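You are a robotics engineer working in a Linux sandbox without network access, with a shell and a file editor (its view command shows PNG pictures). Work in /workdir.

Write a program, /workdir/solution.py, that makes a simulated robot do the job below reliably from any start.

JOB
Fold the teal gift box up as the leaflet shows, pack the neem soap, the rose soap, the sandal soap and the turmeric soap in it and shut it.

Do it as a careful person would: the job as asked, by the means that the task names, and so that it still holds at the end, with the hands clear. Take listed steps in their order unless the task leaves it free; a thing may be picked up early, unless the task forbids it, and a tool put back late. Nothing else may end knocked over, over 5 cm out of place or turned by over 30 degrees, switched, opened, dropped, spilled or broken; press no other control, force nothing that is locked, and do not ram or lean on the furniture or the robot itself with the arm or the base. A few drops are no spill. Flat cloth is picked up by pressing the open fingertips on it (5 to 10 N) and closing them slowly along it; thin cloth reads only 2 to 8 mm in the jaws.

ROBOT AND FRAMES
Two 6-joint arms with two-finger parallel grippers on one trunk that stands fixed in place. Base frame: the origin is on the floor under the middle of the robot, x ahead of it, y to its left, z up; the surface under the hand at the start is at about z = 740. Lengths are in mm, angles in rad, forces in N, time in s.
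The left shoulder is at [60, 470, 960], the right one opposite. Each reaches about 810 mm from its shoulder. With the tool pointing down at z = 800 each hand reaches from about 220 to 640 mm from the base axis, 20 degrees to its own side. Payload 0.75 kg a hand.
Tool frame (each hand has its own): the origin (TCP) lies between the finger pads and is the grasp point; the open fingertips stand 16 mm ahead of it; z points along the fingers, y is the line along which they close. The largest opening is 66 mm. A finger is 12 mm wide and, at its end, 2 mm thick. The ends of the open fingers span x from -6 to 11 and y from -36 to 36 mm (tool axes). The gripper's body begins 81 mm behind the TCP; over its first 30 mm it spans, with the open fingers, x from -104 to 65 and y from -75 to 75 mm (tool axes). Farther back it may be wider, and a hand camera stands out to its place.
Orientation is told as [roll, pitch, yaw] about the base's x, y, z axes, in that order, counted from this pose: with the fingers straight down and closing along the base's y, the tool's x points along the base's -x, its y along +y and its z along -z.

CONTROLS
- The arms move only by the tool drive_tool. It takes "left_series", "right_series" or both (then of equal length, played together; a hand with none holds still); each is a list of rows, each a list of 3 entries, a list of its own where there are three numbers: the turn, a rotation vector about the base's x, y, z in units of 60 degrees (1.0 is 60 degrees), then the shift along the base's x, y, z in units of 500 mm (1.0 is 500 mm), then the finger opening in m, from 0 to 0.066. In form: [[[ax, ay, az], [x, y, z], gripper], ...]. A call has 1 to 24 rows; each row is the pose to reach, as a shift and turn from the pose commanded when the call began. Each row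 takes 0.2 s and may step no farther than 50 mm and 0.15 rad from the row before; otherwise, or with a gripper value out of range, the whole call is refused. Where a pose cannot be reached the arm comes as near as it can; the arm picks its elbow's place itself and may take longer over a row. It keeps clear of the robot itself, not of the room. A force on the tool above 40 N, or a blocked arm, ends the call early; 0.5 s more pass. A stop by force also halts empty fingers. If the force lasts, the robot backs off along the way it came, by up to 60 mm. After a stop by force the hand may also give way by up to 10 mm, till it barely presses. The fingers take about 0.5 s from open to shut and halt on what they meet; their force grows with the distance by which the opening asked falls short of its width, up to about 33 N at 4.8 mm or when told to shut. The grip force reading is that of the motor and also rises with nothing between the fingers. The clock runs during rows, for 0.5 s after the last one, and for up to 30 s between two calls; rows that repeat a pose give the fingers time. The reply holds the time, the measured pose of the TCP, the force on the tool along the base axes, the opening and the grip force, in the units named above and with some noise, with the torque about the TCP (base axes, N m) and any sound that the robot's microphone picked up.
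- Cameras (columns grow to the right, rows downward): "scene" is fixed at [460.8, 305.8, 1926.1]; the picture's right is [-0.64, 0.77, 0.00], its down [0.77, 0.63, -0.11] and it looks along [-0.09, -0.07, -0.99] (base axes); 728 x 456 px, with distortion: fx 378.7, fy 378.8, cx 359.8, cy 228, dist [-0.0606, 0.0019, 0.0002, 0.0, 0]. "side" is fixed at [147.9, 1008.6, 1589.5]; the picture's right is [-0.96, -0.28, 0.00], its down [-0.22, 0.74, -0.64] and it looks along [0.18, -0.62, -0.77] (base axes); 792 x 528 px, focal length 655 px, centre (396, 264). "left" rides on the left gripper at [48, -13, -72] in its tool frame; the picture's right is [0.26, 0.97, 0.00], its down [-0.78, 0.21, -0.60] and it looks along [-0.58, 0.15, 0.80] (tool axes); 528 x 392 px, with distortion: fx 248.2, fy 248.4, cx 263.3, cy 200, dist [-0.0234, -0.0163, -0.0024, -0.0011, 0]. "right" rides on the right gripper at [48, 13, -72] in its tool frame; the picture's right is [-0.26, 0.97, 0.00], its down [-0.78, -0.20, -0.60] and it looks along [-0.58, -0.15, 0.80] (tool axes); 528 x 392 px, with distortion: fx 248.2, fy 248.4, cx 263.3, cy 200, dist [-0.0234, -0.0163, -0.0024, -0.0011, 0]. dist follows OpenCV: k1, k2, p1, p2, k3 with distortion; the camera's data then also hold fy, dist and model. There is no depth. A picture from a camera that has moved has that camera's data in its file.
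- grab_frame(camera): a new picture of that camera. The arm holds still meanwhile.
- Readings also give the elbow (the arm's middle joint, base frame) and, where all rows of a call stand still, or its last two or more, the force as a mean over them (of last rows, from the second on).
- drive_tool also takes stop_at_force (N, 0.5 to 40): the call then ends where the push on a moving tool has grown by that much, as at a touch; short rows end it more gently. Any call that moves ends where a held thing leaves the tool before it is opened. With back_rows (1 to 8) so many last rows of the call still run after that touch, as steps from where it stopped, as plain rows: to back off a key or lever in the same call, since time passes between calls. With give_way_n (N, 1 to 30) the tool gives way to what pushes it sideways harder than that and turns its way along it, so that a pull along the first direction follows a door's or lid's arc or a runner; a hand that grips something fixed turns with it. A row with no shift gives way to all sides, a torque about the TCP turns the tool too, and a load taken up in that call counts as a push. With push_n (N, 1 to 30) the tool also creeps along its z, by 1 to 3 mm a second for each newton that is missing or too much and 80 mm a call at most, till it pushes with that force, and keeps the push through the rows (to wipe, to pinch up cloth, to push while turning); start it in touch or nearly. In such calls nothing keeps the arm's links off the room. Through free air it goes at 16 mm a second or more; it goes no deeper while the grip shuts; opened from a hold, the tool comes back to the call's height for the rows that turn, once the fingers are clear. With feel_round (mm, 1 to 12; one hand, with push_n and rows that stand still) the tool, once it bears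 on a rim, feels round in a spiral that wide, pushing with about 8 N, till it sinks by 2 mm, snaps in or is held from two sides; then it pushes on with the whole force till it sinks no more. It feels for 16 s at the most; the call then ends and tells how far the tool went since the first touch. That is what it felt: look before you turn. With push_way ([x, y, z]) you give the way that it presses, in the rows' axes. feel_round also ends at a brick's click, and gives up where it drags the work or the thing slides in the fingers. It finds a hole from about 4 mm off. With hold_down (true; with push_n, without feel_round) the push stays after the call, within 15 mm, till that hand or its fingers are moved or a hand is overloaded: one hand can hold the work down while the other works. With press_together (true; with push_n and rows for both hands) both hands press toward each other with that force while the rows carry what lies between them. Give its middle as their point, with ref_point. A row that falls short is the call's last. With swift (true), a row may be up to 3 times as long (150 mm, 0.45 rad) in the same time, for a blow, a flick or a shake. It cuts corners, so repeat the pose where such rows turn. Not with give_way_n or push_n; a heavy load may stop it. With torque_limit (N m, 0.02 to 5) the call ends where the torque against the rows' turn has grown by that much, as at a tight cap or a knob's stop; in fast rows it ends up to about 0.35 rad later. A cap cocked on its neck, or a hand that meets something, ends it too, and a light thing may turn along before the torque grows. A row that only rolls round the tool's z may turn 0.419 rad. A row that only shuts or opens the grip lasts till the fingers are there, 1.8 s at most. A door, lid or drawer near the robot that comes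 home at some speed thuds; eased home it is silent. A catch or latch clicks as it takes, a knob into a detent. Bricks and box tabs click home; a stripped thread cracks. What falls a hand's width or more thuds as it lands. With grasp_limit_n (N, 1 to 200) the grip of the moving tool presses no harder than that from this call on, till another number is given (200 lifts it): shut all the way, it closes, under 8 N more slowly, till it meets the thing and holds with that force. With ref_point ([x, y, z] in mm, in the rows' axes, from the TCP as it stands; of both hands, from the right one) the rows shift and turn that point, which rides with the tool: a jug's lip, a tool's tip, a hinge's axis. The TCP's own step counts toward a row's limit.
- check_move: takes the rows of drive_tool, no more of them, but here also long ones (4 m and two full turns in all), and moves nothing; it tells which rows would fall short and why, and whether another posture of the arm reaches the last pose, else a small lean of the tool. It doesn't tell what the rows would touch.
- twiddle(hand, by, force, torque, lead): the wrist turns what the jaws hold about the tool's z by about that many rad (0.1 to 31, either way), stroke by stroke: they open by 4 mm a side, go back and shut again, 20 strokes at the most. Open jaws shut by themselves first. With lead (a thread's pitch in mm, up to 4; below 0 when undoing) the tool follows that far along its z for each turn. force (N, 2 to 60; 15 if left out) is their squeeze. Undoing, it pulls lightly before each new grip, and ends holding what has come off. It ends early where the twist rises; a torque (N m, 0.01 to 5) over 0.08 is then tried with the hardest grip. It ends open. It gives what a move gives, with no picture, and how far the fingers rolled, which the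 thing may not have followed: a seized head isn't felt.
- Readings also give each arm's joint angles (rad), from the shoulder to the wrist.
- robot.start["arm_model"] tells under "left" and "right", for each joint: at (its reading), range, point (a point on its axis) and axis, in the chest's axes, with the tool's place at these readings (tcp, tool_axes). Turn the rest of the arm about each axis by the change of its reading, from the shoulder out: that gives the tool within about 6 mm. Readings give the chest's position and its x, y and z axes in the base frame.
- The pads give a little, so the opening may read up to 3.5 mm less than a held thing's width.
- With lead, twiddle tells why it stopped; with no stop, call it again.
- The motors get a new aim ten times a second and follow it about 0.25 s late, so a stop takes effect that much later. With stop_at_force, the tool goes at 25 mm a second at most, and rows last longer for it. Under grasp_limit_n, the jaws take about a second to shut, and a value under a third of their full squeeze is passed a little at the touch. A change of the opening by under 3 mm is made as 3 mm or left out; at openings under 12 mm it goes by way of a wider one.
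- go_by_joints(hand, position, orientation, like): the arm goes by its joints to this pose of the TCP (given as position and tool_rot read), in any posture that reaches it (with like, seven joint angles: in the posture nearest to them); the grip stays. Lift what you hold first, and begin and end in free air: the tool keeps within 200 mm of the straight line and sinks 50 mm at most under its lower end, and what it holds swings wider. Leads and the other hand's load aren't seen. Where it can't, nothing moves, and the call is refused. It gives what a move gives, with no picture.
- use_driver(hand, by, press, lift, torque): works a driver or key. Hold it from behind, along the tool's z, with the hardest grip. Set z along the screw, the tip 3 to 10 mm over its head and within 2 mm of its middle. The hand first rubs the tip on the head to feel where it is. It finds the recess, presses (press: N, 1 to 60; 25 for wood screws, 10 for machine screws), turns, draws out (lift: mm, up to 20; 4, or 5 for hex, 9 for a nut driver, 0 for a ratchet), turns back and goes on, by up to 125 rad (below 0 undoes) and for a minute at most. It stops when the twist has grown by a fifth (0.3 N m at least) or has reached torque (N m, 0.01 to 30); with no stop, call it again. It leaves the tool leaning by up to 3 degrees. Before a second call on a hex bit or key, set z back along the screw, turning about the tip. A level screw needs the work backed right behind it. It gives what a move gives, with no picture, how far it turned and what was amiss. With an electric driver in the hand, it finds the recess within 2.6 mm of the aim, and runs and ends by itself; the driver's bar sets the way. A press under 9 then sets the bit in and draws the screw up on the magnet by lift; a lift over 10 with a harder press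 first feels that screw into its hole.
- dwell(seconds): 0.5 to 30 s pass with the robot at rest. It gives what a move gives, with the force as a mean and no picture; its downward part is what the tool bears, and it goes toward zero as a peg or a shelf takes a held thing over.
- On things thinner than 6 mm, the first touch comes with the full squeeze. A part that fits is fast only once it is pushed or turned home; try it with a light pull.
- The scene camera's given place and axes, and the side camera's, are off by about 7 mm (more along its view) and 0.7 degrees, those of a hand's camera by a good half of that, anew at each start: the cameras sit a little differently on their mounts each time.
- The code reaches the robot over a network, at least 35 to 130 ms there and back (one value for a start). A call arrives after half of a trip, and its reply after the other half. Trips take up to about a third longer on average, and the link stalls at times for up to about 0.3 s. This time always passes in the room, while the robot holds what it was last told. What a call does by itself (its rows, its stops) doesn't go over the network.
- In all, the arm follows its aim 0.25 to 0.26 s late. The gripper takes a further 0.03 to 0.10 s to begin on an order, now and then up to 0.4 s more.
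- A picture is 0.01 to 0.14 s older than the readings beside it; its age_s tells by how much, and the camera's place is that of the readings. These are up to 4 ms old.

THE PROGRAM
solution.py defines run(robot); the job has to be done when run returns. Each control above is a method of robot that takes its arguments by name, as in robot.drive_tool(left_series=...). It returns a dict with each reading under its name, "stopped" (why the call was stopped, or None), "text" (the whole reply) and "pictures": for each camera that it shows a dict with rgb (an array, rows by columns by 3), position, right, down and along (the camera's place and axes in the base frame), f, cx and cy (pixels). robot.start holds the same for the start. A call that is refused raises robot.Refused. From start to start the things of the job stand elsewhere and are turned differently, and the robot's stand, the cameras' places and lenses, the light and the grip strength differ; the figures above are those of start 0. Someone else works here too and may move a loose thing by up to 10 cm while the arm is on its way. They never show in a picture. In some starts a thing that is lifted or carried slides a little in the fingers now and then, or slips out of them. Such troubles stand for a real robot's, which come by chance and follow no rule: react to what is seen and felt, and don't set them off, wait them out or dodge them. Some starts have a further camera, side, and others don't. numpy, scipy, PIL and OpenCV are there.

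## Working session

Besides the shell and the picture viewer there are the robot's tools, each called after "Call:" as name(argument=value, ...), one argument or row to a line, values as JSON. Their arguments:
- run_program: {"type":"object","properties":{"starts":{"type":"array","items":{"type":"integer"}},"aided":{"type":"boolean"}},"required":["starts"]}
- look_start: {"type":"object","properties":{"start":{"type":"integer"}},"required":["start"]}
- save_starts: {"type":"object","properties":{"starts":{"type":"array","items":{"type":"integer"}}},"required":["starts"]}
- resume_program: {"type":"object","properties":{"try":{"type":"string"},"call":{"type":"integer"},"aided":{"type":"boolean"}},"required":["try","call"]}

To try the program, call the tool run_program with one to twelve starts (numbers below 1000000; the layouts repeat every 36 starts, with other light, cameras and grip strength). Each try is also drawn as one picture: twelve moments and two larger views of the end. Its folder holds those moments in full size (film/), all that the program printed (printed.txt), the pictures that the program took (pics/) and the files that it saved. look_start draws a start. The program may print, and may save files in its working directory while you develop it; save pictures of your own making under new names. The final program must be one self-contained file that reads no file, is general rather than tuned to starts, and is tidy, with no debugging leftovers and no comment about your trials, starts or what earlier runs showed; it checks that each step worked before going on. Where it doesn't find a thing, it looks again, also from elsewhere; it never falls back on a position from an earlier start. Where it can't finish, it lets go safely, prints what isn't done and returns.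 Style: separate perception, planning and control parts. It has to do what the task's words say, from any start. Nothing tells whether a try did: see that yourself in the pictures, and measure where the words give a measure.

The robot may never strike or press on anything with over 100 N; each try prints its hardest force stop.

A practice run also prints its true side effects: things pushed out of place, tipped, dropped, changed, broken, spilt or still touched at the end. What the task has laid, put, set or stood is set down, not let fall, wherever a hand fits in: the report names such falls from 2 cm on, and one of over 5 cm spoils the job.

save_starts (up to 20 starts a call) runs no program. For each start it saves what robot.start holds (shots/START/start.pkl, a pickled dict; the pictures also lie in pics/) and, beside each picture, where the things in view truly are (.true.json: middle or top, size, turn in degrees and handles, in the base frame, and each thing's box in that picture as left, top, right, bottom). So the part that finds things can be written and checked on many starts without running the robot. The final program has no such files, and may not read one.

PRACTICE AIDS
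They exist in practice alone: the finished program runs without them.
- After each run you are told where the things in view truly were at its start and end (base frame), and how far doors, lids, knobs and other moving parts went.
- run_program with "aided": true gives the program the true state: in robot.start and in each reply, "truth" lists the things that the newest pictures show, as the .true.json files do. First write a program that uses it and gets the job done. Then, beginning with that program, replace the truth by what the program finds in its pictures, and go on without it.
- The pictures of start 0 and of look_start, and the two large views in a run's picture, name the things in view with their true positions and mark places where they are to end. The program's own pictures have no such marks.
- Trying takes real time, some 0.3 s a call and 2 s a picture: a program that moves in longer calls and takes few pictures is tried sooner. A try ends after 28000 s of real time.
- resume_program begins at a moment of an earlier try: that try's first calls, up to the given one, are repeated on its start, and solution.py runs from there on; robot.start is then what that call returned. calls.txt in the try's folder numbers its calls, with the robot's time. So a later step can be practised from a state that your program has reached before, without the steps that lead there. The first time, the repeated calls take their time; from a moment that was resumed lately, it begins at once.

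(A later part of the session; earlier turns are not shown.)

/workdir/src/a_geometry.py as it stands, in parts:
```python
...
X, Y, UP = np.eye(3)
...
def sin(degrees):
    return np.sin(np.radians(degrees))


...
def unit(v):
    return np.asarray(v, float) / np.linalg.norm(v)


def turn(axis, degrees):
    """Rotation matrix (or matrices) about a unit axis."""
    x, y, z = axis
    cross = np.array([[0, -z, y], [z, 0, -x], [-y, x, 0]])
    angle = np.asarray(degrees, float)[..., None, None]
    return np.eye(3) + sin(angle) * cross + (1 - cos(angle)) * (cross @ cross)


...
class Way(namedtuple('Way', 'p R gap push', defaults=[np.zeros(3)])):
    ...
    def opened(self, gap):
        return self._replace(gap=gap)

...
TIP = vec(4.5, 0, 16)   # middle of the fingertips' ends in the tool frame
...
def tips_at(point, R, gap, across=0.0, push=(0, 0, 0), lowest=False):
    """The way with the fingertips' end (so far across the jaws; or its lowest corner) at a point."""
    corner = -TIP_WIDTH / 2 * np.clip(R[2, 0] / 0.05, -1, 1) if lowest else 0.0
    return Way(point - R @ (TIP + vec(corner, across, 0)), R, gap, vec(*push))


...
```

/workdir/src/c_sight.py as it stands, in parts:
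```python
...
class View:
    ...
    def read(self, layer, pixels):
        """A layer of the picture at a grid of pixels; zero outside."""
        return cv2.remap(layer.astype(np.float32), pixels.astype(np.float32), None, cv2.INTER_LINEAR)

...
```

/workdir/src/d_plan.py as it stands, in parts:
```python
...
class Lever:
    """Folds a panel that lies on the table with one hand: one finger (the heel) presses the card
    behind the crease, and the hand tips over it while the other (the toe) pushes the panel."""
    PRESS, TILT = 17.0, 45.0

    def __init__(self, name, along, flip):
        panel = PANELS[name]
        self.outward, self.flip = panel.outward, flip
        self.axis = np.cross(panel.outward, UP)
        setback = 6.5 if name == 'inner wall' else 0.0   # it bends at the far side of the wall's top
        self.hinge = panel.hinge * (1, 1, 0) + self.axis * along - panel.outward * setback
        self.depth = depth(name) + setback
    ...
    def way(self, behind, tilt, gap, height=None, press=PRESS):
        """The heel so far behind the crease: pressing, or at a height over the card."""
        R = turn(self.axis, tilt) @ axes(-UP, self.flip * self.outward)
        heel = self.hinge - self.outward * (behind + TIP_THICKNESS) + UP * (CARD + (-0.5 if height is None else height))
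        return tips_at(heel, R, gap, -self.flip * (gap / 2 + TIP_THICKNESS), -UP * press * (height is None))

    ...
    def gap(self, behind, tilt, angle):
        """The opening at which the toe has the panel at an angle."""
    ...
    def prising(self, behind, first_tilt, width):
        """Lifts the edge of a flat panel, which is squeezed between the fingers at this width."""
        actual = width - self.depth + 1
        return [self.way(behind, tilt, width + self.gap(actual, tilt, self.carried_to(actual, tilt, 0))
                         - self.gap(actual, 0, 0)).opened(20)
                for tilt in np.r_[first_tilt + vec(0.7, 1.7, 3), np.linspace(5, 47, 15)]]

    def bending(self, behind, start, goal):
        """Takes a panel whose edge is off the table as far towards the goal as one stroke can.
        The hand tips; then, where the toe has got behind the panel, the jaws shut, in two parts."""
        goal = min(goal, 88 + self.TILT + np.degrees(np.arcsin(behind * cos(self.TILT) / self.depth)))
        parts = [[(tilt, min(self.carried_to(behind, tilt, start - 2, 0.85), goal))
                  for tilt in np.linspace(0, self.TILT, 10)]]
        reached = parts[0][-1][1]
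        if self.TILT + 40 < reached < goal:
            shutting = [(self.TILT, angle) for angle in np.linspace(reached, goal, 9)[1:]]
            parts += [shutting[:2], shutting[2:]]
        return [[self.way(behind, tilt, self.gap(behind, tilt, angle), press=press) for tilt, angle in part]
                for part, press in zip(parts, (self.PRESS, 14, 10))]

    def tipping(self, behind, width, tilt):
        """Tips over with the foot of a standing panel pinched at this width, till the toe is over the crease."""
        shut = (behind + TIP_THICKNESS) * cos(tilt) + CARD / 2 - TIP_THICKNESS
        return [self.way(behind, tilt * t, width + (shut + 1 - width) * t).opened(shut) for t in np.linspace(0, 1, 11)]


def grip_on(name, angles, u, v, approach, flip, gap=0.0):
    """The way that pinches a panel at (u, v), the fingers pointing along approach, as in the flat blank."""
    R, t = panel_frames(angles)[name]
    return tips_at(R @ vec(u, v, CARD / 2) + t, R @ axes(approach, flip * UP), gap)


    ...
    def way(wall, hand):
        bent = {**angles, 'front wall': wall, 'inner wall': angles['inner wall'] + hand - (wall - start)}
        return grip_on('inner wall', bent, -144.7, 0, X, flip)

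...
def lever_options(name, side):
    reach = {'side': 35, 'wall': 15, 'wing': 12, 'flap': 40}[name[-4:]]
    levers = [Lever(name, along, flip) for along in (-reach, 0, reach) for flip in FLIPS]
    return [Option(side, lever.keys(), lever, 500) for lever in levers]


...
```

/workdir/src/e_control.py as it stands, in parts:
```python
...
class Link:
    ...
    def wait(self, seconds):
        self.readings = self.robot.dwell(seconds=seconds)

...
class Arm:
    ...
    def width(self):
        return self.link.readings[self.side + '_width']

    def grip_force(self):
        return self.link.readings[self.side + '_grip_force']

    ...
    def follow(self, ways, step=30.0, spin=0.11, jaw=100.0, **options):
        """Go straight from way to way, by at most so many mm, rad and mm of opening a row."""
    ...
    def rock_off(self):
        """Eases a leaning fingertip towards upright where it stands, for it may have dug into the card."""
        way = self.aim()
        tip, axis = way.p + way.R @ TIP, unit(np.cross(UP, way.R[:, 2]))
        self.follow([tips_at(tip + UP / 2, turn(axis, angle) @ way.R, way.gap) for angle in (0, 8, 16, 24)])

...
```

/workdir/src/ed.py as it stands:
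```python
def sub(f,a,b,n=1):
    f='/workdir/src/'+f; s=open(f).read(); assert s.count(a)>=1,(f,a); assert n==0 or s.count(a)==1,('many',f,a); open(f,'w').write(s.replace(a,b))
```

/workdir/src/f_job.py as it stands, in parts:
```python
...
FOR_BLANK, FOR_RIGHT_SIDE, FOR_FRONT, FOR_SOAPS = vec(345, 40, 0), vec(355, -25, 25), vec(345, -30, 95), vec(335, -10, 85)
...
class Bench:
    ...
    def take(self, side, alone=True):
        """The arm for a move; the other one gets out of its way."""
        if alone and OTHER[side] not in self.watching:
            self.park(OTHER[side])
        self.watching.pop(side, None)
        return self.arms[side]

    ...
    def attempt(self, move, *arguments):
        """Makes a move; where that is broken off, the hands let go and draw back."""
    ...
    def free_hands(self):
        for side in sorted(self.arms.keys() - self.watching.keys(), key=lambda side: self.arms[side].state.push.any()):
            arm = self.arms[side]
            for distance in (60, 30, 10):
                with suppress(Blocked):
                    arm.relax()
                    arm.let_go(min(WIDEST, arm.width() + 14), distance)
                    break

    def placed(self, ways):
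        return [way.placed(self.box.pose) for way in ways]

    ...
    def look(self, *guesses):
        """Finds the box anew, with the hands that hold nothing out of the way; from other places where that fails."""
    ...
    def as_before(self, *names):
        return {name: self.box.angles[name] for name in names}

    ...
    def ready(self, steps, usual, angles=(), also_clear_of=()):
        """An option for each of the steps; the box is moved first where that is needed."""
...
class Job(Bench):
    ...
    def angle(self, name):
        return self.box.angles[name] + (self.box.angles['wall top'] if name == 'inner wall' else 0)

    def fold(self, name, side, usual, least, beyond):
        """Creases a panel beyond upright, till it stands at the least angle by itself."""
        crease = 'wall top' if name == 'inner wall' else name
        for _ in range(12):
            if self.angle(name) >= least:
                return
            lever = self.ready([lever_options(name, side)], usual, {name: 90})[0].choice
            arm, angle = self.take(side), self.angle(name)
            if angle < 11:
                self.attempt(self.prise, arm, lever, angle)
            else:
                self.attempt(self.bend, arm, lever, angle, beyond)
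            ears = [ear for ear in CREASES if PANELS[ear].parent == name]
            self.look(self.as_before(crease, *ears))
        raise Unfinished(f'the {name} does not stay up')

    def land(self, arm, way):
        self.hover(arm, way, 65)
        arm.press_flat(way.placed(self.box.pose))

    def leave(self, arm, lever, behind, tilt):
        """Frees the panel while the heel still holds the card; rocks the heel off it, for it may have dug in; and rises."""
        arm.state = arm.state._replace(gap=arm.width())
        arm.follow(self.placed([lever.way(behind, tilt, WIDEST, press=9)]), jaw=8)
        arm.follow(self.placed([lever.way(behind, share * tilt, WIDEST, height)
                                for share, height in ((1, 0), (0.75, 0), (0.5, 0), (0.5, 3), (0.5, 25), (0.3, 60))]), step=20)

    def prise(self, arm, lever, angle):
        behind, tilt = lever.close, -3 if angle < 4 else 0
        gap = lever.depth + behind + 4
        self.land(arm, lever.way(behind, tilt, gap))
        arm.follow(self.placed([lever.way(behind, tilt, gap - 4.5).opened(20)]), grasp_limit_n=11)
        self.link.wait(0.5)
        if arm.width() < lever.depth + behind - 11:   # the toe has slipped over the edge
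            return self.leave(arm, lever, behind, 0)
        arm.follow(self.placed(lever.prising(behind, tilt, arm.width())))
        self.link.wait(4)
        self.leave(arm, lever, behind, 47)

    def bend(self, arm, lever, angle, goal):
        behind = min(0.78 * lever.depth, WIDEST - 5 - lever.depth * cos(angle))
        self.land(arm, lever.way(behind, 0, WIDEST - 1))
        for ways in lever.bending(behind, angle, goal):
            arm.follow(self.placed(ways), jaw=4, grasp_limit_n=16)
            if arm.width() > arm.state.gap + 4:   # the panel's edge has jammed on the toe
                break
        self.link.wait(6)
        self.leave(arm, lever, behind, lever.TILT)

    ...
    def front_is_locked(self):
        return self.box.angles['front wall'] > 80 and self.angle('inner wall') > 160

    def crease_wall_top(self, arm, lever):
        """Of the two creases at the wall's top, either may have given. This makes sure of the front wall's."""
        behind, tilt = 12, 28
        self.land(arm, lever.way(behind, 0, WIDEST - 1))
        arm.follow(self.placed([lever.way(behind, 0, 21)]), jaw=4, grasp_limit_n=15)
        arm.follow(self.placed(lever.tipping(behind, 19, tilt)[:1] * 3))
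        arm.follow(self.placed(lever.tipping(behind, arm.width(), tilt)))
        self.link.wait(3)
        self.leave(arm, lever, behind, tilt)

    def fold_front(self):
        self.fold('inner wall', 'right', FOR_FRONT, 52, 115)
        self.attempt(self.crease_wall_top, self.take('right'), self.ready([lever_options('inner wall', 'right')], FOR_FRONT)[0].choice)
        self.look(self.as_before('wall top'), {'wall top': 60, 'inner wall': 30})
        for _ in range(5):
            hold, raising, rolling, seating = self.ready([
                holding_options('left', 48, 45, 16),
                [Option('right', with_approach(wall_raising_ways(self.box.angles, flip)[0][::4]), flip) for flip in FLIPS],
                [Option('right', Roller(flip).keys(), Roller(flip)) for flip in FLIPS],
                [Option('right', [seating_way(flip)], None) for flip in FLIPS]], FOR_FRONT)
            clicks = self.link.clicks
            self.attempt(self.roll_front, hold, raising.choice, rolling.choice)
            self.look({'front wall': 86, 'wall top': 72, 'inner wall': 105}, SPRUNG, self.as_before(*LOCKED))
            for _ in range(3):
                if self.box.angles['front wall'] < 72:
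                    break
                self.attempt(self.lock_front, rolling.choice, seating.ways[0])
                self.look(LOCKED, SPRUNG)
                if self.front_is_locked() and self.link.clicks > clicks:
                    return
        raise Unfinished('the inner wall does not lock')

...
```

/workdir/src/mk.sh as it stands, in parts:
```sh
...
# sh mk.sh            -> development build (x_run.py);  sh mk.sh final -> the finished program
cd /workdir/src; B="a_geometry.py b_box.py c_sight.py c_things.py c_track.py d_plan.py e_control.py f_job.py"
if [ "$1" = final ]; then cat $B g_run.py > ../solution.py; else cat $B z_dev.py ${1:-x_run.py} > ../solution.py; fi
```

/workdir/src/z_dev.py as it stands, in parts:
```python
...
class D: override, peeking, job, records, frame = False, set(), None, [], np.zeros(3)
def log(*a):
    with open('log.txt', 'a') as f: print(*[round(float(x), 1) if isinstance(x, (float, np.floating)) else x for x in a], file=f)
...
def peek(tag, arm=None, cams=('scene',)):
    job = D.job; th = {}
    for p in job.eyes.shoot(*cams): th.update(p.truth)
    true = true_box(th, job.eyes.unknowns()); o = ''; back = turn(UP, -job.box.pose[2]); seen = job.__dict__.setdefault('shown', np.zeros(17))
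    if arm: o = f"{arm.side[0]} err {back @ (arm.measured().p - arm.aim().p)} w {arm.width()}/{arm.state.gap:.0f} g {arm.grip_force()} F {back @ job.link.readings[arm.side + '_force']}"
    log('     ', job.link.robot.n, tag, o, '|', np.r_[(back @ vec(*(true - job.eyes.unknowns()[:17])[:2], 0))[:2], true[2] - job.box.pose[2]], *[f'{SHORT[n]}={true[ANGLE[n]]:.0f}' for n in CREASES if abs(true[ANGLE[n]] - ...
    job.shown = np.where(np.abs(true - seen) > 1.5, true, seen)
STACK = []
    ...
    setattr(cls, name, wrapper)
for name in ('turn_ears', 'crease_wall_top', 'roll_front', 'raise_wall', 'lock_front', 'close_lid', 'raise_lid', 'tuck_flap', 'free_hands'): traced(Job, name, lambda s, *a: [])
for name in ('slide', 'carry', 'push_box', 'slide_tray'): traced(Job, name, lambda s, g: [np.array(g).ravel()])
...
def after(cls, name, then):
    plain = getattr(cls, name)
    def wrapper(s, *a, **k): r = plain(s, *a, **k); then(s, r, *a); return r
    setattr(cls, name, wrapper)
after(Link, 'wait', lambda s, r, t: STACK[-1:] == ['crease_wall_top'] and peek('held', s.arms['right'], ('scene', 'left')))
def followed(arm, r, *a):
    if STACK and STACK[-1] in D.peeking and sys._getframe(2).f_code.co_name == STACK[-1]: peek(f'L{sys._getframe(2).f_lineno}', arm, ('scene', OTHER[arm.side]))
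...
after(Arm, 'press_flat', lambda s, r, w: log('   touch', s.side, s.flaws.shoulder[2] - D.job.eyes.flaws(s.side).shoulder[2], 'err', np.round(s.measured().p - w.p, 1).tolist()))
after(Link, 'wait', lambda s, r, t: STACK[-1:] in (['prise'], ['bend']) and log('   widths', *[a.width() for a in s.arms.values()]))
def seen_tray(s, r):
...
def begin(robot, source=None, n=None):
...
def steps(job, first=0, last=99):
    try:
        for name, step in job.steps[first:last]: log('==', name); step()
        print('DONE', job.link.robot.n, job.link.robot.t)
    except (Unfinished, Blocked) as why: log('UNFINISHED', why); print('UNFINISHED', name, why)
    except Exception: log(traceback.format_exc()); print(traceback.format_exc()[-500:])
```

```bash
cd /workdir/src; grep -c MOVED ../runs/079*/log.txt | tr '\n' ' '
python3 - <<'E'
from ed import sub
import re
s=open('f_job.py').read()
a=s.index('    def crease_wall_top'); b=s.index('    def fold_front')
s=s[:a]+s[b:]; open('f_job.py','w').write(s)
sub('f_job.py','''        self.attempt(self.crease_wall_top, self.take('right'), self.ready([lever_options('inner wall', 'right')], FOR_FRONT)[0].choice)
        self.look(self.as_before('wall top'), {'wall top': 60, 'inner wall': 30})
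''','')
s=open('d_plan.py').read()
a=s.index('\n    def tipping'); b=s.index('\n\ndef grip_on')
s=s[:a]+s[b:]; open('d_plan.py','w').write(s)
sub('d_plan.py','PRESS, TILT = 17.0, 45.0','PRESS, TILT = 16.0, 45.0')
sub('d_plan.py','''                         - self.gap(actual, 0, 0)).opened(20)''','''                         - self.gap(actual, 0, 0)).opened(width - 7)''')
sub('d_plan.py','(self.PRESS, 14, 10)','(self.PRESS, 13, 10)')
s=open('f_job.py').read()
a=s.index('    def prise'); b=s.index('    def bend')
s=s[:a]+'''    def prise(self, arm, lever, angle, tilt):
        """Pinches a flat panel lightly between heel and edge, the toe on the table, and tips it up."""
        behind, tilt = lever.close, tilt * (angle < 4)
        span = lever.depth + behind
        self.land(arm, lever.way(behind, 0, span + 4))
        arm.follow(self.placed([lever.way(behind, tilt, span + 4)] * 2 + [lever.way(behind, tilt, span).opened(span - 10)] * 4),
                   grasp_limit_n=7)
        if arm.width() < span - 8.5:   # the toe has slipped over the edge
            return self.leave(arm, lever, behind, 0)
        arm.follow(self.placed(lever.prising(behind, tilt, arm.width())))
        self.link.wait(4)
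        self.leave(arm, lever, behind, 47)

'''+s[b:]; open('f_job.py','w').write(s)
sub('f_job.py','''        for ways in lever.bending(behind, angle, goal):
            arm.follow(self.placed(ways), jaw=4, grasp_limit_n=16)
''','''        for ways, force in zip(lever.bending(behind, angle, goal), (7, 12, 16)):
            arm.follow(self.placed(ways), jaw=4, grasp_limit_n=force)
''')
sub('f_job.py','''        for _ in range(12):
            if self.angle(name) >= least:''','''        for tilt in (-2.2, -2.8, -1.8) * 4:
            if self.angle(name) >= least:''')
sub('f_job.py','self.attempt(self.prise, arm, lever, angle)','self.attempt(self.prise, arm, lever, angle, tilt)')
sub('f_job.py',"return self.box.angles['front wall'] > 80 and self.angle('inner wall') > 160","return self.box.angles['front wall'] > 77 and self.angle('inner wall') > 145")
sub('f_job.py','''            arm = self.arms[side]
            for distance in (60, 30, 10):''','''            arm = self.arms[side]
            if arm.state.push.any():
                with suppress(Blocked):
                    arm.rock_off()
            for distance in (60, 30, 10):''')
sub('e_control.py','''        tip, axis = way.p + way.R @ TIP, unit(np.cross(UP, way.R[:, 2]))
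        self.follow([tips_at(tip + UP / 2, turn(axis, angle) @ way.R, way.gap) for angle in (0, 8, 16, 24)])''','''        tip, axis = way.p + way.R @ TIP, np.cross(UP, way.R[:, 2])
        if np.linalg.norm(axis) > sin(30):
            self.follow([tips_at(tip + UP / 2, turn(unit(axis), angle) @ way.R, way.gap) for angle in (0, 8, 16, 24)])''')
sub('z_dev.py',"('turn_ears', 'crease_wall_top', 'roll_front',","('turn_ears', 'roll_front',")
sub('z_dev.py',"after(Link, 'wait', lambda s, r, t: STACK[-1:] == ['crease_wall_top'] and peek('held', s.arms['right'], ('scene', 'left')))\n","")
sub('z_dev.py',"after(Link, 'wait', lambda s, r, t: STACK[-1:] in (['prise'], ['bend']) and log('   widths', *[a.width() for a in s.arms.values()]))",
"""after(Lever, 'prising', lambda s, r, b, t, w: log('   slack', w - s.depth - b))
after(Link, 'wait', lambda s, r, t: STACK[-1:] in (['prise'], ['bend']) and log('   widths', *[f'{a.width()}/{a.state.gap:.0f} g{a.grip_force()} F{np.linalg.norm(r0[k + "_force"]):.0f}' for r0 in [s.readings] for k, a in s.arms.items() if a.state.push.any()]))""")
E
cat > x_run.py <<'E'
def run(robot):
    D.peeking = {'roll_front', 'lock_front', 'close_lid', 'tuck_flap'}
    steps(begin(robot), 0, 99)
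E
sh mk.sh final; timeout 500 python3 mock.py 3 2>&1 | tail -5; sh mk.sh
```

```text
../runs/079_start1/log.txt:0 ../runs/079_start10/log.txt:0 ../runs/079_start19/log.txt:0 ../runs/079_start3/log.txt:1 ../runs/079_start33/log.txt:0 ../runs/079_start6/log.txt:0 MOCK close close_lid right [384. -73. 852.] [11. 28.]
3 353 881 head 1257 0.41 pack_soap T680,-200 s320,70,3 B B c370,-50,30 B B c350,0,90 T T c340,-60,95 B B R c350,-10,112 B B c340,-10,72 B B T490,-240 C p372,88,72 T560,-85 ok
```

Call:
run_program(
  starts=[33,10,3,19,14,27],
  aided=true,
)

```text
start 33: the program ran to its end; ended at 1438 s after 747 calls; force stops 2, the hardest at 40 N; side effects: soap dish was pushed out of place; picture: runs/085_start33/film.png
truly, at the start (base frame, mm): teal gift box middle [409.0, 319.0, 741.0], turned -86.0 degrees; neem soap middle [429.0, -127.0, 754.0], turned -174.0 degrees; teal gift box inside top [411.0, 319.0, 743.0], turned -86.0 degrees; rose soap middle [425.0, -43.0, 754.0], turned -179.0 degrees; sandal soap middle [325.0, -132.0, 754.0], turned 179.0 degrees; turmeric soap middle [321.0, -48.0, 754.0], turned -175.0 degrees; teal gift box front wall middle [318.0, 313.0, 741.0], turned to -0.0 degrees (shut 90.0, open 0.0); teal gift box left side middle [401.0, 445.0, 741.0], turned to 0.0 degrees (shut 90.0, open 0.0); teal gift box wall top middle [291.0, 312.0, 741.0], turned to -0.0 degrees (shut 90.0, open 0.0); teal gift box back wall middle [500.0, 325.0, 741.0], turned to -0.0 degrees (shut 90.0, open 0.0); teal gift box left front ear middle [308.0, 438.0, 741.0], turned to -0.0 degrees (shut 90.0, open 0.0); teal gift box inner wall middle [264.0, 310.0, 741.0], turned to -0.0 degrees (shut 90.0, open 0.0); teal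 gift box left back ear middle [491.0, 450.0, 741.0], turned to 0.0 degrees (shut 90.0, open 0.0); teal gift box right side middle [417.0, 194.0, 741.0], turned to 0.0 degrees (shut 90.0, open 0.0); teal gift box right front ear middle [325.0, 188.0, 741.0], turned to -0.0 degrees (shut 90.0, open 0.0); teal gift box right back ear middle [507.0, 200.0, 741.0], turned to 0.0 degrees (shut 90.0, open 0.0)
truly, at the end (base frame, mm): teal gift box middle [329.0, -13.0, 741.0], turned -5.0 degrees; neem soap middle [286.0, -25.0, 753.0], turned 175.0 degrees; teal gift box inside top [329.0, -11.0, 743.0], turned -5.0 degrees; rose soap middle [367.0, -31.0, 753.0], turned -5.0 degrees; sandal soap middle [407.0, -258.0, 754.0], turned 178.0 degrees; turmeric soap middle [405.0, -174.0, 754.0], turned -176.0 degrees; guest soap tray middle [458.0, -214.0, 747.0], turned 92.0 degrees; teal gift box right front ear middle [395.0, -82.0, 766.0], turned to 89.6 degrees (shut 90.0, open 0.0); teal gift box lid flap middle [350.0, 237.0, 757.0], turned to 50.0 degrees (shut 90.0, open 0.0); teal gift box wall top middle [323.0, -76.0, 789.0], turned to 91.5 degrees (shut 90.0, open 0.0); teal gift box front wall middle [323.0, -79.0, 766.0], turned to 89.4 degrees (shut 90.0, open 0.0); teal gift box left lid wing middle [237.0, 175.0, 756.0], turned to 52.9 degrees (shut 90.0, open 0.0); teal gift box inner wall middle [323.0, -72.0, 766.0], turned to 87.6 degrees (shut 90.0, open 0.0); teal gift box right side middle [430.0, -21.0, 766.0], turned to 89.3 degrees (shut 90.0, open 0.0); teal gift box lid middle [344.0, 163.0, 742.0], turned to 0.1 degrees (shut 90.0, open 0.0); teal gift box left front ear middle [251.0, -70.0, 766.0], turned to 89.6 degrees (shut 90.0, open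 0.0)
truly, parts that move: teal gift box front wall turns from 90 (shut) to 0 (open) degrees: -0 at the start, -1.7 to 90.6 on the way, 89.4 at the end; teal gift box left side turns from 90 (shut) to 0 (open) degrees: 0 at the start, 0 to 143.4 on the way, 90 at the end; teal gift box wall top turns from 90 (shut) to 0 (open) degrees: -0 at the start, -0.1 to 112.8 on the way, 91.5 at the end; teal gift box back wall turns from 90 (shut) to 0 (open) degrees: -0 at the start, -2 to 1.4 on the way, 0 at the end; teal gift box left front ear turns from 90 (shut) to 0 (open) degrees: -0 at the start, -20.2 to 151.2 on the way, 89.6 at the end; teal gift box inner wall turns from 90 (shut) to 0 (open) degrees: -0 at the start, -2.9 to 108.2 on the way, 87.6 at the end; teal gift box left back ear turns from 90 (shut) to 0 (open) degrees: 0 at the start, -20.1 to 152.1 on the way, 85.9 at the end; teal gift box right side turns from 90 (shut) to 0 (open) degrees: 0 at the start, 0 to 136.9 on the way, 89.3 at the end
UNFINISHED packing the soaps the sandal soap is not in the box

start 10: the program ran to its end; ended at 835 s after 406 calls; force stops 3, the hardest at 43 N; side effects: soap dish was pushed out of place; picture: runs/085_start10/film.png
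truly, at the start (base frame, mm): teal gift box middle [274.0, 34.0, 741.0], turned -83.0 degrees; neem soap middle [314.0, -264.0, 754.0], turned 48.0 degrees; teal gift box inside top [275.0, 34.0, 743.0], turned -83.0 degrees; rose soap middle [373.0, -323.0, 754.0], turned 43.0 degrees; sandal soap middle [387.0, -190.0, 754.0], turned 41.0 degrees; turmeric soap middle [446.0, -249.0, 754.0], turned 47.0 degrees; teal gift box back wall middle [364.0, 46.0, 741.0], turned to -0.0 degrees (shut 90.0, open 0.0); teal gift box right side middle [289.0, -91.0, 741.0], turned to 0.0 degrees (shut 90.0, open 0.0); teal gift box right back ear middle [379.0, -79.0, 741.0], turned to 0.0 degrees (shut 90.0, open 0.0); teal gift box front wall middle [183.0, 23.0, 741.0], turned to -0.0 degrees (shut 90.0, open 0.0); teal gift box right front ear middle [198.0, -102.0, 741.0], turned to -0.0 degrees (shut 90.0, open 0.0); teal gift box wall top middle [156.0, 19.0, 741.0], turned to -0.0 degrees (shut 90.0, open 0.0); teal gift box lid middle [448.0, 56.0, 741.0], turned to -0.0 degrees (shut 90.0, open 0.0); teal gift box left side middle [258.0, 159.0, 741.0], turned to 0.0 degrees (shut 90.0, open 0.0); teal gift box inner wall middle [130.0, 16.0, 741.0], turned to -0.0 degrees (shut 90.0, open 0.0); teal gift box right lid wing middle [466.0, -57.0, 741.0], turned to 0.0 degrees (shut 90.0, open 0.0)
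truly, at the end (base frame, mm): teal gift box middle [337.0, -94.0, 742.0], turned 0.0 degrees; neem soap middle [372.0, -379.0, 754.0], turned 48.0 degrees; teal gift box inside top [337.0, -92.0, 743.0], turned 0.0 degrees; rose soap middle [432.0, -438.0, 754.0], turned 43.0 degrees; sandal soap middle [445.0, -305.0, 754.0], turned 41.0 degrees; turmeric soap middle [505.0, -364.0, 754.0], turned 47.0 degrees; teal gift box inner wall middle [337.0, -170.0, 800.0], turned to 39.7 degrees (shut 90.0, open 0.0); teal gift box back wall middle [337.0, -3.0, 742.0], turned to 0.0 degrees (shut 90.0, open 0.0); teal gift box left back ear middle [258.0, -29.0, 770.0], turned to 86.2 degrees (shut 90.0, open 0.0); teal gift box right back ear middle [416.0, -29.0, 769.0], turned to 85.5 degrees (shut 90.0, open 0.0); teal gift box lid middle [338.0, 82.0, 741.0], turned to -0.0 degrees (shut 90.0, open 0.0); teal gift box wall top middle [337.0, -189.0, 783.0], turned to 50.8 degrees (shut 90.0, open 0.0); teal gift box front wall middle [337.0, -176.0, 761.0], turned to 51.9 degrees (shut 90.0, open 0.0); teal gift box right front ear middle [413.0, -160.0, 770.0], turned to 85.2 degrees (shut 90.0, open 0.0); teal gift box left front ear middle [259.0, -159.0, 771.0], turned to 86.8 degrees (shut 90.0, open 0.0); teal gift box right side middle [442.0, -94.0, 765.0], turned to 81.0 degrees (shut 90.0, open 0.0)
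truly, parts that move: teal gift box back wall turns from 90 (shut) to 0 (open) degrees: -0 at the start, -0.5 to 3.6 on the way, 0 at the end; teal gift box right side turns from 90 (shut) to 0 (open) degrees: 0 at the start, 0 to 137.2 on the way, 81 at the end; teal gift box right back ear turns from 90 (shut) to 0 (open) degrees: 0 at the start, -5.6 to 148.8 on the way, 85.5 at the end; teal gift box front wall turns from 90 (shut) to 0 (open) degrees: -0 at the start, -0.5 to 92.9 on the way, 51.9 at the end; teal gift box right front ear turns from 90 (shut) to 0 (open) degrees: -0 at the start, -5.6 to 148 on the way, 85.2 at the end; teal gift box wall top turns from 90 (shut) to 0 (open) degrees: -0 at the start, -0.2 to 105.3 on the way, 50.8 at the end; teal gift box lid turns from 90 (shut) to 0 (open) degrees: -0 at the start, -0.1 to 0.8 on the way, -0 at the end; teal gift box left side turns from 90 (shut) to 0 (open) degrees: 0 at the start, 0 to 134.1 on the way, 78.9 at the end
UNFINISHED locking the front wall stopped in row 4 (left hand): the force on the tool passed its limit at 40 N (the readings are from after the stop) (hand on the other arm); the commanded pose is now the measured one

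start 3: the program ran to its end; ended at 1570 s after 772 calls; force stops 2, the hardest at 40 N; side effects: none; picture: runs/085_start3/film.png
truly, at the start (base frame, mm): teal gift box middle [389.0, 271.0, 741.0], turned -87.0 degrees; neem soap middle [533.0, -25.0, 754.0], turned -24.0 degrees; teal gift box inside top [390.0, 271.0, 743.0], turned -87.0 degrees; rose soap middle [495.0, -100.0, 754.0], turned -29.0 degrees; sandal soap middle [626.0, -71.0, 754.0], turned -31.0 degrees; turmeric soap middle [588.0, -146.0, 754.0], turned -25.0 degrees; teal gift box right front ear middle [303.0, 140.0, 741.0], turned to -0.0 degrees (shut 90.0, open 0.0); teal gift box front wall middle [298.0, 266.0, 741.0], turned to -0.0 degrees (shut 90.0, open 0.0); teal gift box right side middle [395.0, 145.0, 741.0], turned to 0.0 degrees (shut 90.0, open 0.0); teal gift box wall top middle [271.0, 264.0, 741.0], turned to -0.0 degrees (shut 90.0, open 0.0); teal gift box inner wall middle [244.0, 263.0, 741.0], turned to -0.0 degrees (shut 90.0, open 0.0); teal gift box right back ear middle [485.0, 150.0, 741.0], turned to 0.0 degrees (shut 90.0, open 0.0); teal gift box back wall middle [479.0, 275.0, 741.0], turned to -0.0 degrees (shut 90.0, open 0.0); teal gift box left front ear middle [290.0, 391.0, 741.0], turned to -0.0 degrees (shut 90.0, open 0.0); teal gift box left side middle [382.0, 396.0, 741.0], turned to 0.0 degrees (shut 90.0, open 0.0); teal gift box right lid wing middle [573.0, 165.0, 741.0], turned to 0.0 degrees (shut 90.0, open 0.0)
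truly, at the end (base frame, mm): teal gift box middle [352.0, 48.0, 741.0], turned -6.0 degrees; neem soap middle [309.0, 34.0, 753.0], turned -8.0 degrees; teal gift box inside top [352.0, 50.0, 743.0], turned -6.0 degrees; rose soap middle [391.0, 28.0, 753.0], turned -6.0 degrees; sandal soap middle [318.0, 85.0, 753.0], turned 175.0 degrees; turmeric soap middle [398.0, 79.0, 753.0], turned 175.0 degrees; guest soap tray middle [565.0, -87.0, 747.0], turned -115.0 degrees; teal gift box right front ear middle [418.0, -22.0, 766.0], turned to 89.6 degrees (shut 90.0, open 0.0); teal gift box wall top middle [346.0, -15.0, 790.0], turned to 88.5 degrees (shut 90.0, open 0.0); teal gift box left back ear middle [284.0, 118.0, 766.0], turned to 89.4 degrees (shut 90.0, open 0.0); teal gift box front wall middle [346.0, -19.0, 766.0], turned to 89.4 degrees (shut 90.0, open 0.0); teal gift box back wall middle [359.0, 115.0, 766.0], turned to 87.2 degrees (shut 90.0, open 0.0); teal gift box lid flap middle [347.0, -7.0, 773.0], turned to 88.1 degrees (shut 90.0, open 0.0); teal gift box inner wall middle [346.0, -12.0, 766.0], turned to 90.6 degrees (shut 90.0, open 0.0)
truly, parts that move: teal gift box right front ear turns from 90 (shut) to 0 (open) degrees: -0 at the start, -0.2 to 148.7 on the way, 89.6 at the end; teal gift box front wall turns from 90 (shut) to 0 (open) degrees: -0 at the start, -2.6 to 90.5 on the way, 89.4 at the end; teal gift box right side turns from 90 (shut) to 0 (open) degrees: 0 at the start, 0 to 133.9 on the way, 89.1 at the end; teal gift box wall top turns from 90 (shut) to 0 (open) degrees: -0 at the start, -0.1 to 104.5 on the way, 88.5 at the end; teal gift box inner wall turns from 90 (shut) to 0 (open) degrees: -0 at the start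, -2.7 to 109.5 on the way, 90.6 at the end; teal gift box right back ear turns from 90 (shut) to 0 (open) degrees: 0 at the start, 0 to 147.5 on the way, 89.4 at the end; teal gift box back wall turns from 90 (shut) to 0 (open) degrees: -0 at the start, -2.2 to 90.5 on the way, 87.2 at the end; teal gift box left front ear turns from 90 (shut) to 0 (open) degrees: -0 at the start, -6.6 to 151 on the way, 89.6 at the end
DONE 772 1569.0

start 19: the program ran to its end; ended at 1676 s after 856 calls; force stops 2, the hardest at 46 N; side effects: soap dish was pushed out of place; picture: runs/085_start19/film.png
truly, at the start (base frame, mm): teal gift box middle [275.0, 112.0, 741.0], turned -120.0 degrees; neem soap middle [422.0, -205.0, 754.0], turned -65.0 degrees; teal gift box inside top [276.0, 111.0, 743.0], turned -120.0 degrees; rose soap middle [344.0, -236.0, 754.0], turned -70.0 degrees; sandal soap middle [461.0, -301.0, 754.0], turned -72.0 degrees; turmeric soap middle [383.0, -332.0, 754.0], turned -66.0 degrees; teal gift box back wall middle [353.0, 66.0, 741.0], turned to -0.0 degrees (shut 90.0, open 0.0); teal gift box lid middle [427.0, 23.0, 741.0], turned to -0.0 degrees (shut 90.0, open 0.0); teal gift box right back ear middle [290.0, -42.0, 741.0], turned to 0.0 degrees (shut 90.0, open 0.0); teal gift box left back ear middle [416.0, 175.0, 741.0], turned to 0.0 degrees (shut 90.0, open 0.0); teal gift box right lid wing middle [372.0, -78.0, 741.0], turned to 0.0 degrees (shut 90.0, open 0.0); teal gift box left lid wing middle [488.0, 121.0, 741.0], turned to 0.0 degrees (shut 90.0, open 0.0); teal gift box right side middle [212.0, 3.0, 741.0], turned to 0.0 degrees (shut 90.0, open 0.0); teal gift box left side middle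 [338.0, 220.0, 741.0], turned to 0.0 degrees (shut 90.0, open 0.0); teal gift box lid flap middle [497.0, -18.0, 741.0], turned to 0.0 degrees (shut 90.0, open 0.0); teal gift box front wall middle [197.0, 158.0, 741.0], turned to -0.0 degrees (shut 90.0, open 0.0)
truly, at the end (base frame, mm): teal gift box middle [329.0, -14.0, 742.0], turned -23.0 degrees; neem soap middle [474.0, -286.0, 754.0], turned -66.0 degrees; teal gift box inside top [329.0, -12.0, 743.0], turned -23.0 degrees; rose soap middle [395.0, -317.0, 754.0], turned -71.0 degrees; sandal soap middle [511.0, -383.0, 754.0], turned -73.0 degrees; turmeric soap middle [433.0, -413.0, 754.0], turned -67.0 degrees; guest soap tray middle [453.0, -350.0, 747.0], turned -159.0 degrees; teal gift box left lid wing middle [297.0, 193.0, 755.0], turned to 49.8 degrees (shut 90.0, open 0.0); teal gift box right side middle [423.0, -53.0, 766.0], turned to 89.1 degrees (shut 90.0, open 0.0); teal gift box wall top middle [305.0, -73.0, 790.0], turned to 88.4 degrees (shut 90.0, open 0.0); box leaflet middle [527.0, 576.0, 873.0], turned -92.0 degrees; teal gift box front wall middle [303.0, -76.0, 766.0], turned to 89.4 degrees (shut 90.0, open 0.0); teal gift box lid flap middle [427.0, 224.0, 742.0], turned to 0.3 degrees (shut 90.0, open 0.0); teal gift box inner wall middle [306.0, -69.0, 766.0], turned to 90.8 degrees (shut 90.0, open 0.0); teal gift box lid middle [396.0, 149.0, 742.0], turned to 0.0 degrees (shut 90.0, open 0.0)
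truly, parts that move: teal gift box back wall turns from 90 (shut) to 0 (open) degrees: -0 at the start, -2 to 4.4 on the way, -0 at the end; teal gift box lid turns from 90 (shut) to 0 (open) degrees: -0 at the start, -0.1 to 2.6 on the way, 0 at the end; teal gift box right back ear turns from 90 (shut) to 0 (open) degrees: 0 at the start, -3.6 to 147.2 on the way, 80.1 at the end; teal gift box left back ear turns from 90 (shut) to 0 (open) degrees: 0 at the start, -0.4 to 152.9 on the way, 86.5 at the end; teal gift box right lid wing turns from 90 (shut) to 0 (open) degrees: 0 at the start, 0 to 154.1 on the way, 89.6 at the end; teal gift box left lid wing turns from 90 (shut) to 0 (open) degrees: 0 at the start, 0 to 87.6 on the way, 49.8 at the end; teal gift box right side turns from 90 (shut) to 0 (open) degrees: 0 at the start, 0 to 136.2 on the way, 89.1 at the end; teal gift box left side turns from 90 (shut) to 0 (open) degrees: 0 at the start, 0 to 134.4 on the way, 89.1 at the end
UNFINISHED folding the wings and the flap the flap does not stay up

start 14: the program ran to its end; ended at 1428 s after 714 calls; force stops 0; side effects: none; picture: runs/085_start14/film.png
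truly, at the start (base frame, mm): teal gift box middle [406.0, 202.0, 741.0], turned -90.0 degrees; neem soap middle [447.0, -41.0, 754.0], turned -78.0 degrees; teal gift box inside top [407.0, 202.0, 743.0], turned -90.0 degrees; rose soap middle [364.0, -55.0, 754.0], turned -83.0 degrees; sandal soap middle [464.0, -143.0, 754.0], turned -85.0 degrees; turmeric soap middle [381.0, -157.0, 754.0], turned -79.0 degrees; guest soap tray middle [414.0, -99.0, 747.0], turned -171.0 degrees; teal gift box right front ear middle [313.0, 77.0, 741.0], turned to -0.0 degrees (shut 90.0, open 0.0); teal gift box front wall middle [315.0, 202.0, 741.0], turned to -0.0 degrees (shut 90.0, open 0.0); teal gift box wall top middle [288.0, 203.0, 741.0], turned to -0.0 degrees (shut 90.0, open 0.0); teal gift box right side middle [405.0, 76.0, 741.0], turned to 0.0 degrees (shut 90.0, open 0.0); teal gift box inner wall middle [261.0, 203.0, 741.0], turned to -0.0 degrees (shut 90.0, open 0.0); teal gift box right back ear middle [495.0, 76.0, 741.0], turned to 0.0 degrees (shut 90.0, open 0.0); teal gift box back wall middle [497.0, 201.0, 741.0], turned to -0.0 degrees (shut 90.0, open 0.0); teal gift box left front ear middle [314.0, 328.0, 741.0], turned to -0.0 degrees (shut 90.0, open 0.0); teal gift box left side middle [406.0, 328.0, 741.0], turned to 0.0 degrees (shut 90.0, open 0.0)
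truly, at the end (base frame, mm): teal gift box middle [357.0, 119.0, 741.0], turned -2.0 degrees; neem soap middle [318.0, 103.0, 753.0], turned 177.0 degrees; teal gift box inside top [357.0, 121.0, 743.0], turned -2.0 degrees; rose soap middle [400.0, 103.0, 753.0], turned -2.0 degrees; sandal soap middle [317.0, 154.0, 753.0], turned -3.0 degrees; turmeric soap middle [399.0, 154.0, 753.0], turned 1.0 degrees; guest soap tray middle [418.0, -103.0, 747.0], turned -171.0 degrees; teal gift box left back ear middle [284.0, 185.0, 766.0], turned to 89.4 degrees (shut 90.0, open 0.0); teal gift box back wall middle [359.0, 187.0, 766.0], turned to 87.3 degrees (shut 90.0, open 0.0); teal gift box lid middle [357.0, 127.0, 789.0], turned to 92.6 degrees (shut 90.0, open 0.0); teal gift box left lid wing middle [260.0, 126.0, 772.0], turned to 87.7 degrees (shut 90.0, open 0.0); teal gift box right back ear middle [434.0, 181.0, 766.0], turned to 89.4 degrees (shut 90.0, open 0.0); teal gift box left side middle [255.0, 122.0, 766.0], turned to 89.2 degrees (shut 90.0, open 0.0)
truly, parts that move: teal gift box right front ear turns from 90 (shut) to 0 (open) degrees: -0 at the start, -7 to 146.7 on the way, 89.6 at the end; teal gift box front wall turns from 90 (shut) to 0 (open) degrees: -0 at the start, -1 to 90.5 on the way, 89.4 at the end; teal gift box wall top turns from 90 (shut) to 0 (open) degrees: -0 at the start, -0.2 to 109.9 on the way, 90.5 at the end; teal gift box right side turns from 90 (shut) to 0 (open) degrees: 0 at the start, 0 to 137.9 on the way, 89.2 at the end; teal gift box inner wall turns from 90 (shut) to 0 (open) degrees: -0 at the start, -2.7 to 109.4 on the way, 88.6 at the end; teal gift box right back ear turns from 90 (shut) to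 0 (open) degrees: 0 at the start, -7 to 149.3 on the way, 89.4 at the end; teal gift box back wall turns from 90 (shut) to 0 (open) degrees: -0 at the start, -0.4 to 90.5 on the way, 87.3 at the end; teal gift box left front ear turns from 90 (shut) to 0 (open) degrees: -0 at the start, -2.6 to 151.4 on the way, 89.6 at the end
DONE 714 1427.4

start 27: the program ran to its end; ended at 1472 s after 757 calls; force stops 1, the hardest at 51 N; side effects: none; picture: runs/085_start27/film.png
truly, at the start (base frame, mm): teal gift box middle [310.0, 192.0, 741.0], turned -85.0 degrees; neem soap middle [394.0, -195.0, 754.0], turned 115.0 degrees; teal gift box inside top [312.0, 192.0, 743.0], turned -85.0 degrees; rose soap middle [472.0, -163.0, 754.0], turned 110.0 degrees; sandal soap middle [355.0, -98.0, 754.0], turned 108.0 degrees; turmeric soap middle [433.0, -67.0, 754.0], turned 114.0 degrees; guest soap tray middle [413.0, -131.0, 747.0], turned 22.0 degrees; teal gift box right side middle [322.0, 66.0, 741.0], turned to 0.0 degrees (shut 90.0, open 0.0); teal gift box right back ear middle [412.0, 75.0, 741.0], turned to 0.0 degrees (shut 90.0, open 0.0); teal gift box back wall middle [400.0, 200.0, 741.0], turned to -0.0 degrees (shut 90.0, open 0.0); teal gift box right front ear middle [230.0, 58.0, 741.0], turned to -0.0 degrees (shut 90.0, open 0.0); teal gift box front wall middle [220.0, 183.0, 741.0], turned to -0.0 degrees (shut 90.0, open 0.0); teal gift box wall top middle [192.0, 180.0, 741.0], turned to -0.0 degrees (shut 90.0, open 0.0); teal gift box inner wall middle [166.0, 178.0, 741.0], turned to -0.0 degrees (shut 90.0, open 0.0); teal gift box right lid wing middle [499.0, 94.0, 741.0], turned to 0.0 degrees (shut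 90.0, open 0.0); teal gift box lid middle [485.0, 208.0, 741.0], turned to -0.0 degrees (shut 90.0, open 0.0)
truly, at the end (base frame, mm): teal gift box middle [370.0, 110.0, 741.0], turned -6.0 degrees; neem soap middle [325.0, 96.0, 753.0], turned 174.0 degrees; teal gift box inside top [370.0, 112.0, 743.0], turned -6.0 degrees; rose soap middle [400.0, 81.0, 753.0], turned -6.0 degrees; sandal soap middle [329.0, 148.0, 753.0], turned 174.0 degrees; turmeric soap middle [414.0, 133.0, 753.0], turned 169.0 degrees; guest soap tray middle [408.0, -144.0, 747.0], turned 21.0 degrees; teal gift box left back ear middle [302.0, 181.0, 766.0], turned to 89.4 degrees (shut 90.0, open 0.0); teal gift box back wall middle [377.0, 177.0, 766.0], turned to 87.9 degrees (shut 90.0, open 0.0); teal gift box left lid wing middle [273.0, 123.0, 774.0], turned to 87.6 degrees (shut 90.0, open 0.0); teal gift box left side middle [268.0, 121.0, 766.0], turned to 89.2 degrees (shut 90.0, open 0.0); teal gift box lid middle [370.0, 117.0, 792.0], turned to 90.2 degrees (shut 90.0, open 0.0); teal gift box right back ear middle [451.0, 165.0, 766.0], turned to 89.4 degrees (shut 90.0, open 0.0)
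truly, parts that move: teal gift box right side turns from 90 (shut) to 0 (open) degrees: 0 at the start, 0 to 138.5 on the way, 89.3 at the end; teal gift box right back ear turns from 90 (shut) to 0 (open) degrees: 0 at the start, -8.2 to 147.4 on the way, 89.4 at the end; teal gift box back wall turns from 90 (shut) to 0 (open) degrees: -0 at the start, -1.7 to 90.4 on the way, 87.9 at the end; teal gift box right front ear turns from 90 (shut) to 0 (open) degrees: -0 at the start, -8.2 to 148.6 on the way, 89.6 at the end; teal gift box front wall turns from 90 (shut) to 0 (open) degrees: -0 at the start, -1.1 to 90.5 on the way, 89.4 at the end; teal gift box wall top turns from 90 (shut) to 0 (open) degrees: -0 at the start, -0.2 to 106.3 on the way, 90.8 at the end; teal gift box inner wall turns from 90 (shut) to 0 (open) degrees: -0 at the start, -2.4 to 110.6 on the way, 88.4 at the end; teal gift box right lid wing turns from 90 (shut) to 0 (open) degrees: 0 at the start, 0 to 155.3 on the way, 90.5 at the end
UNFINISHED putting the tray back the lid has come open
```

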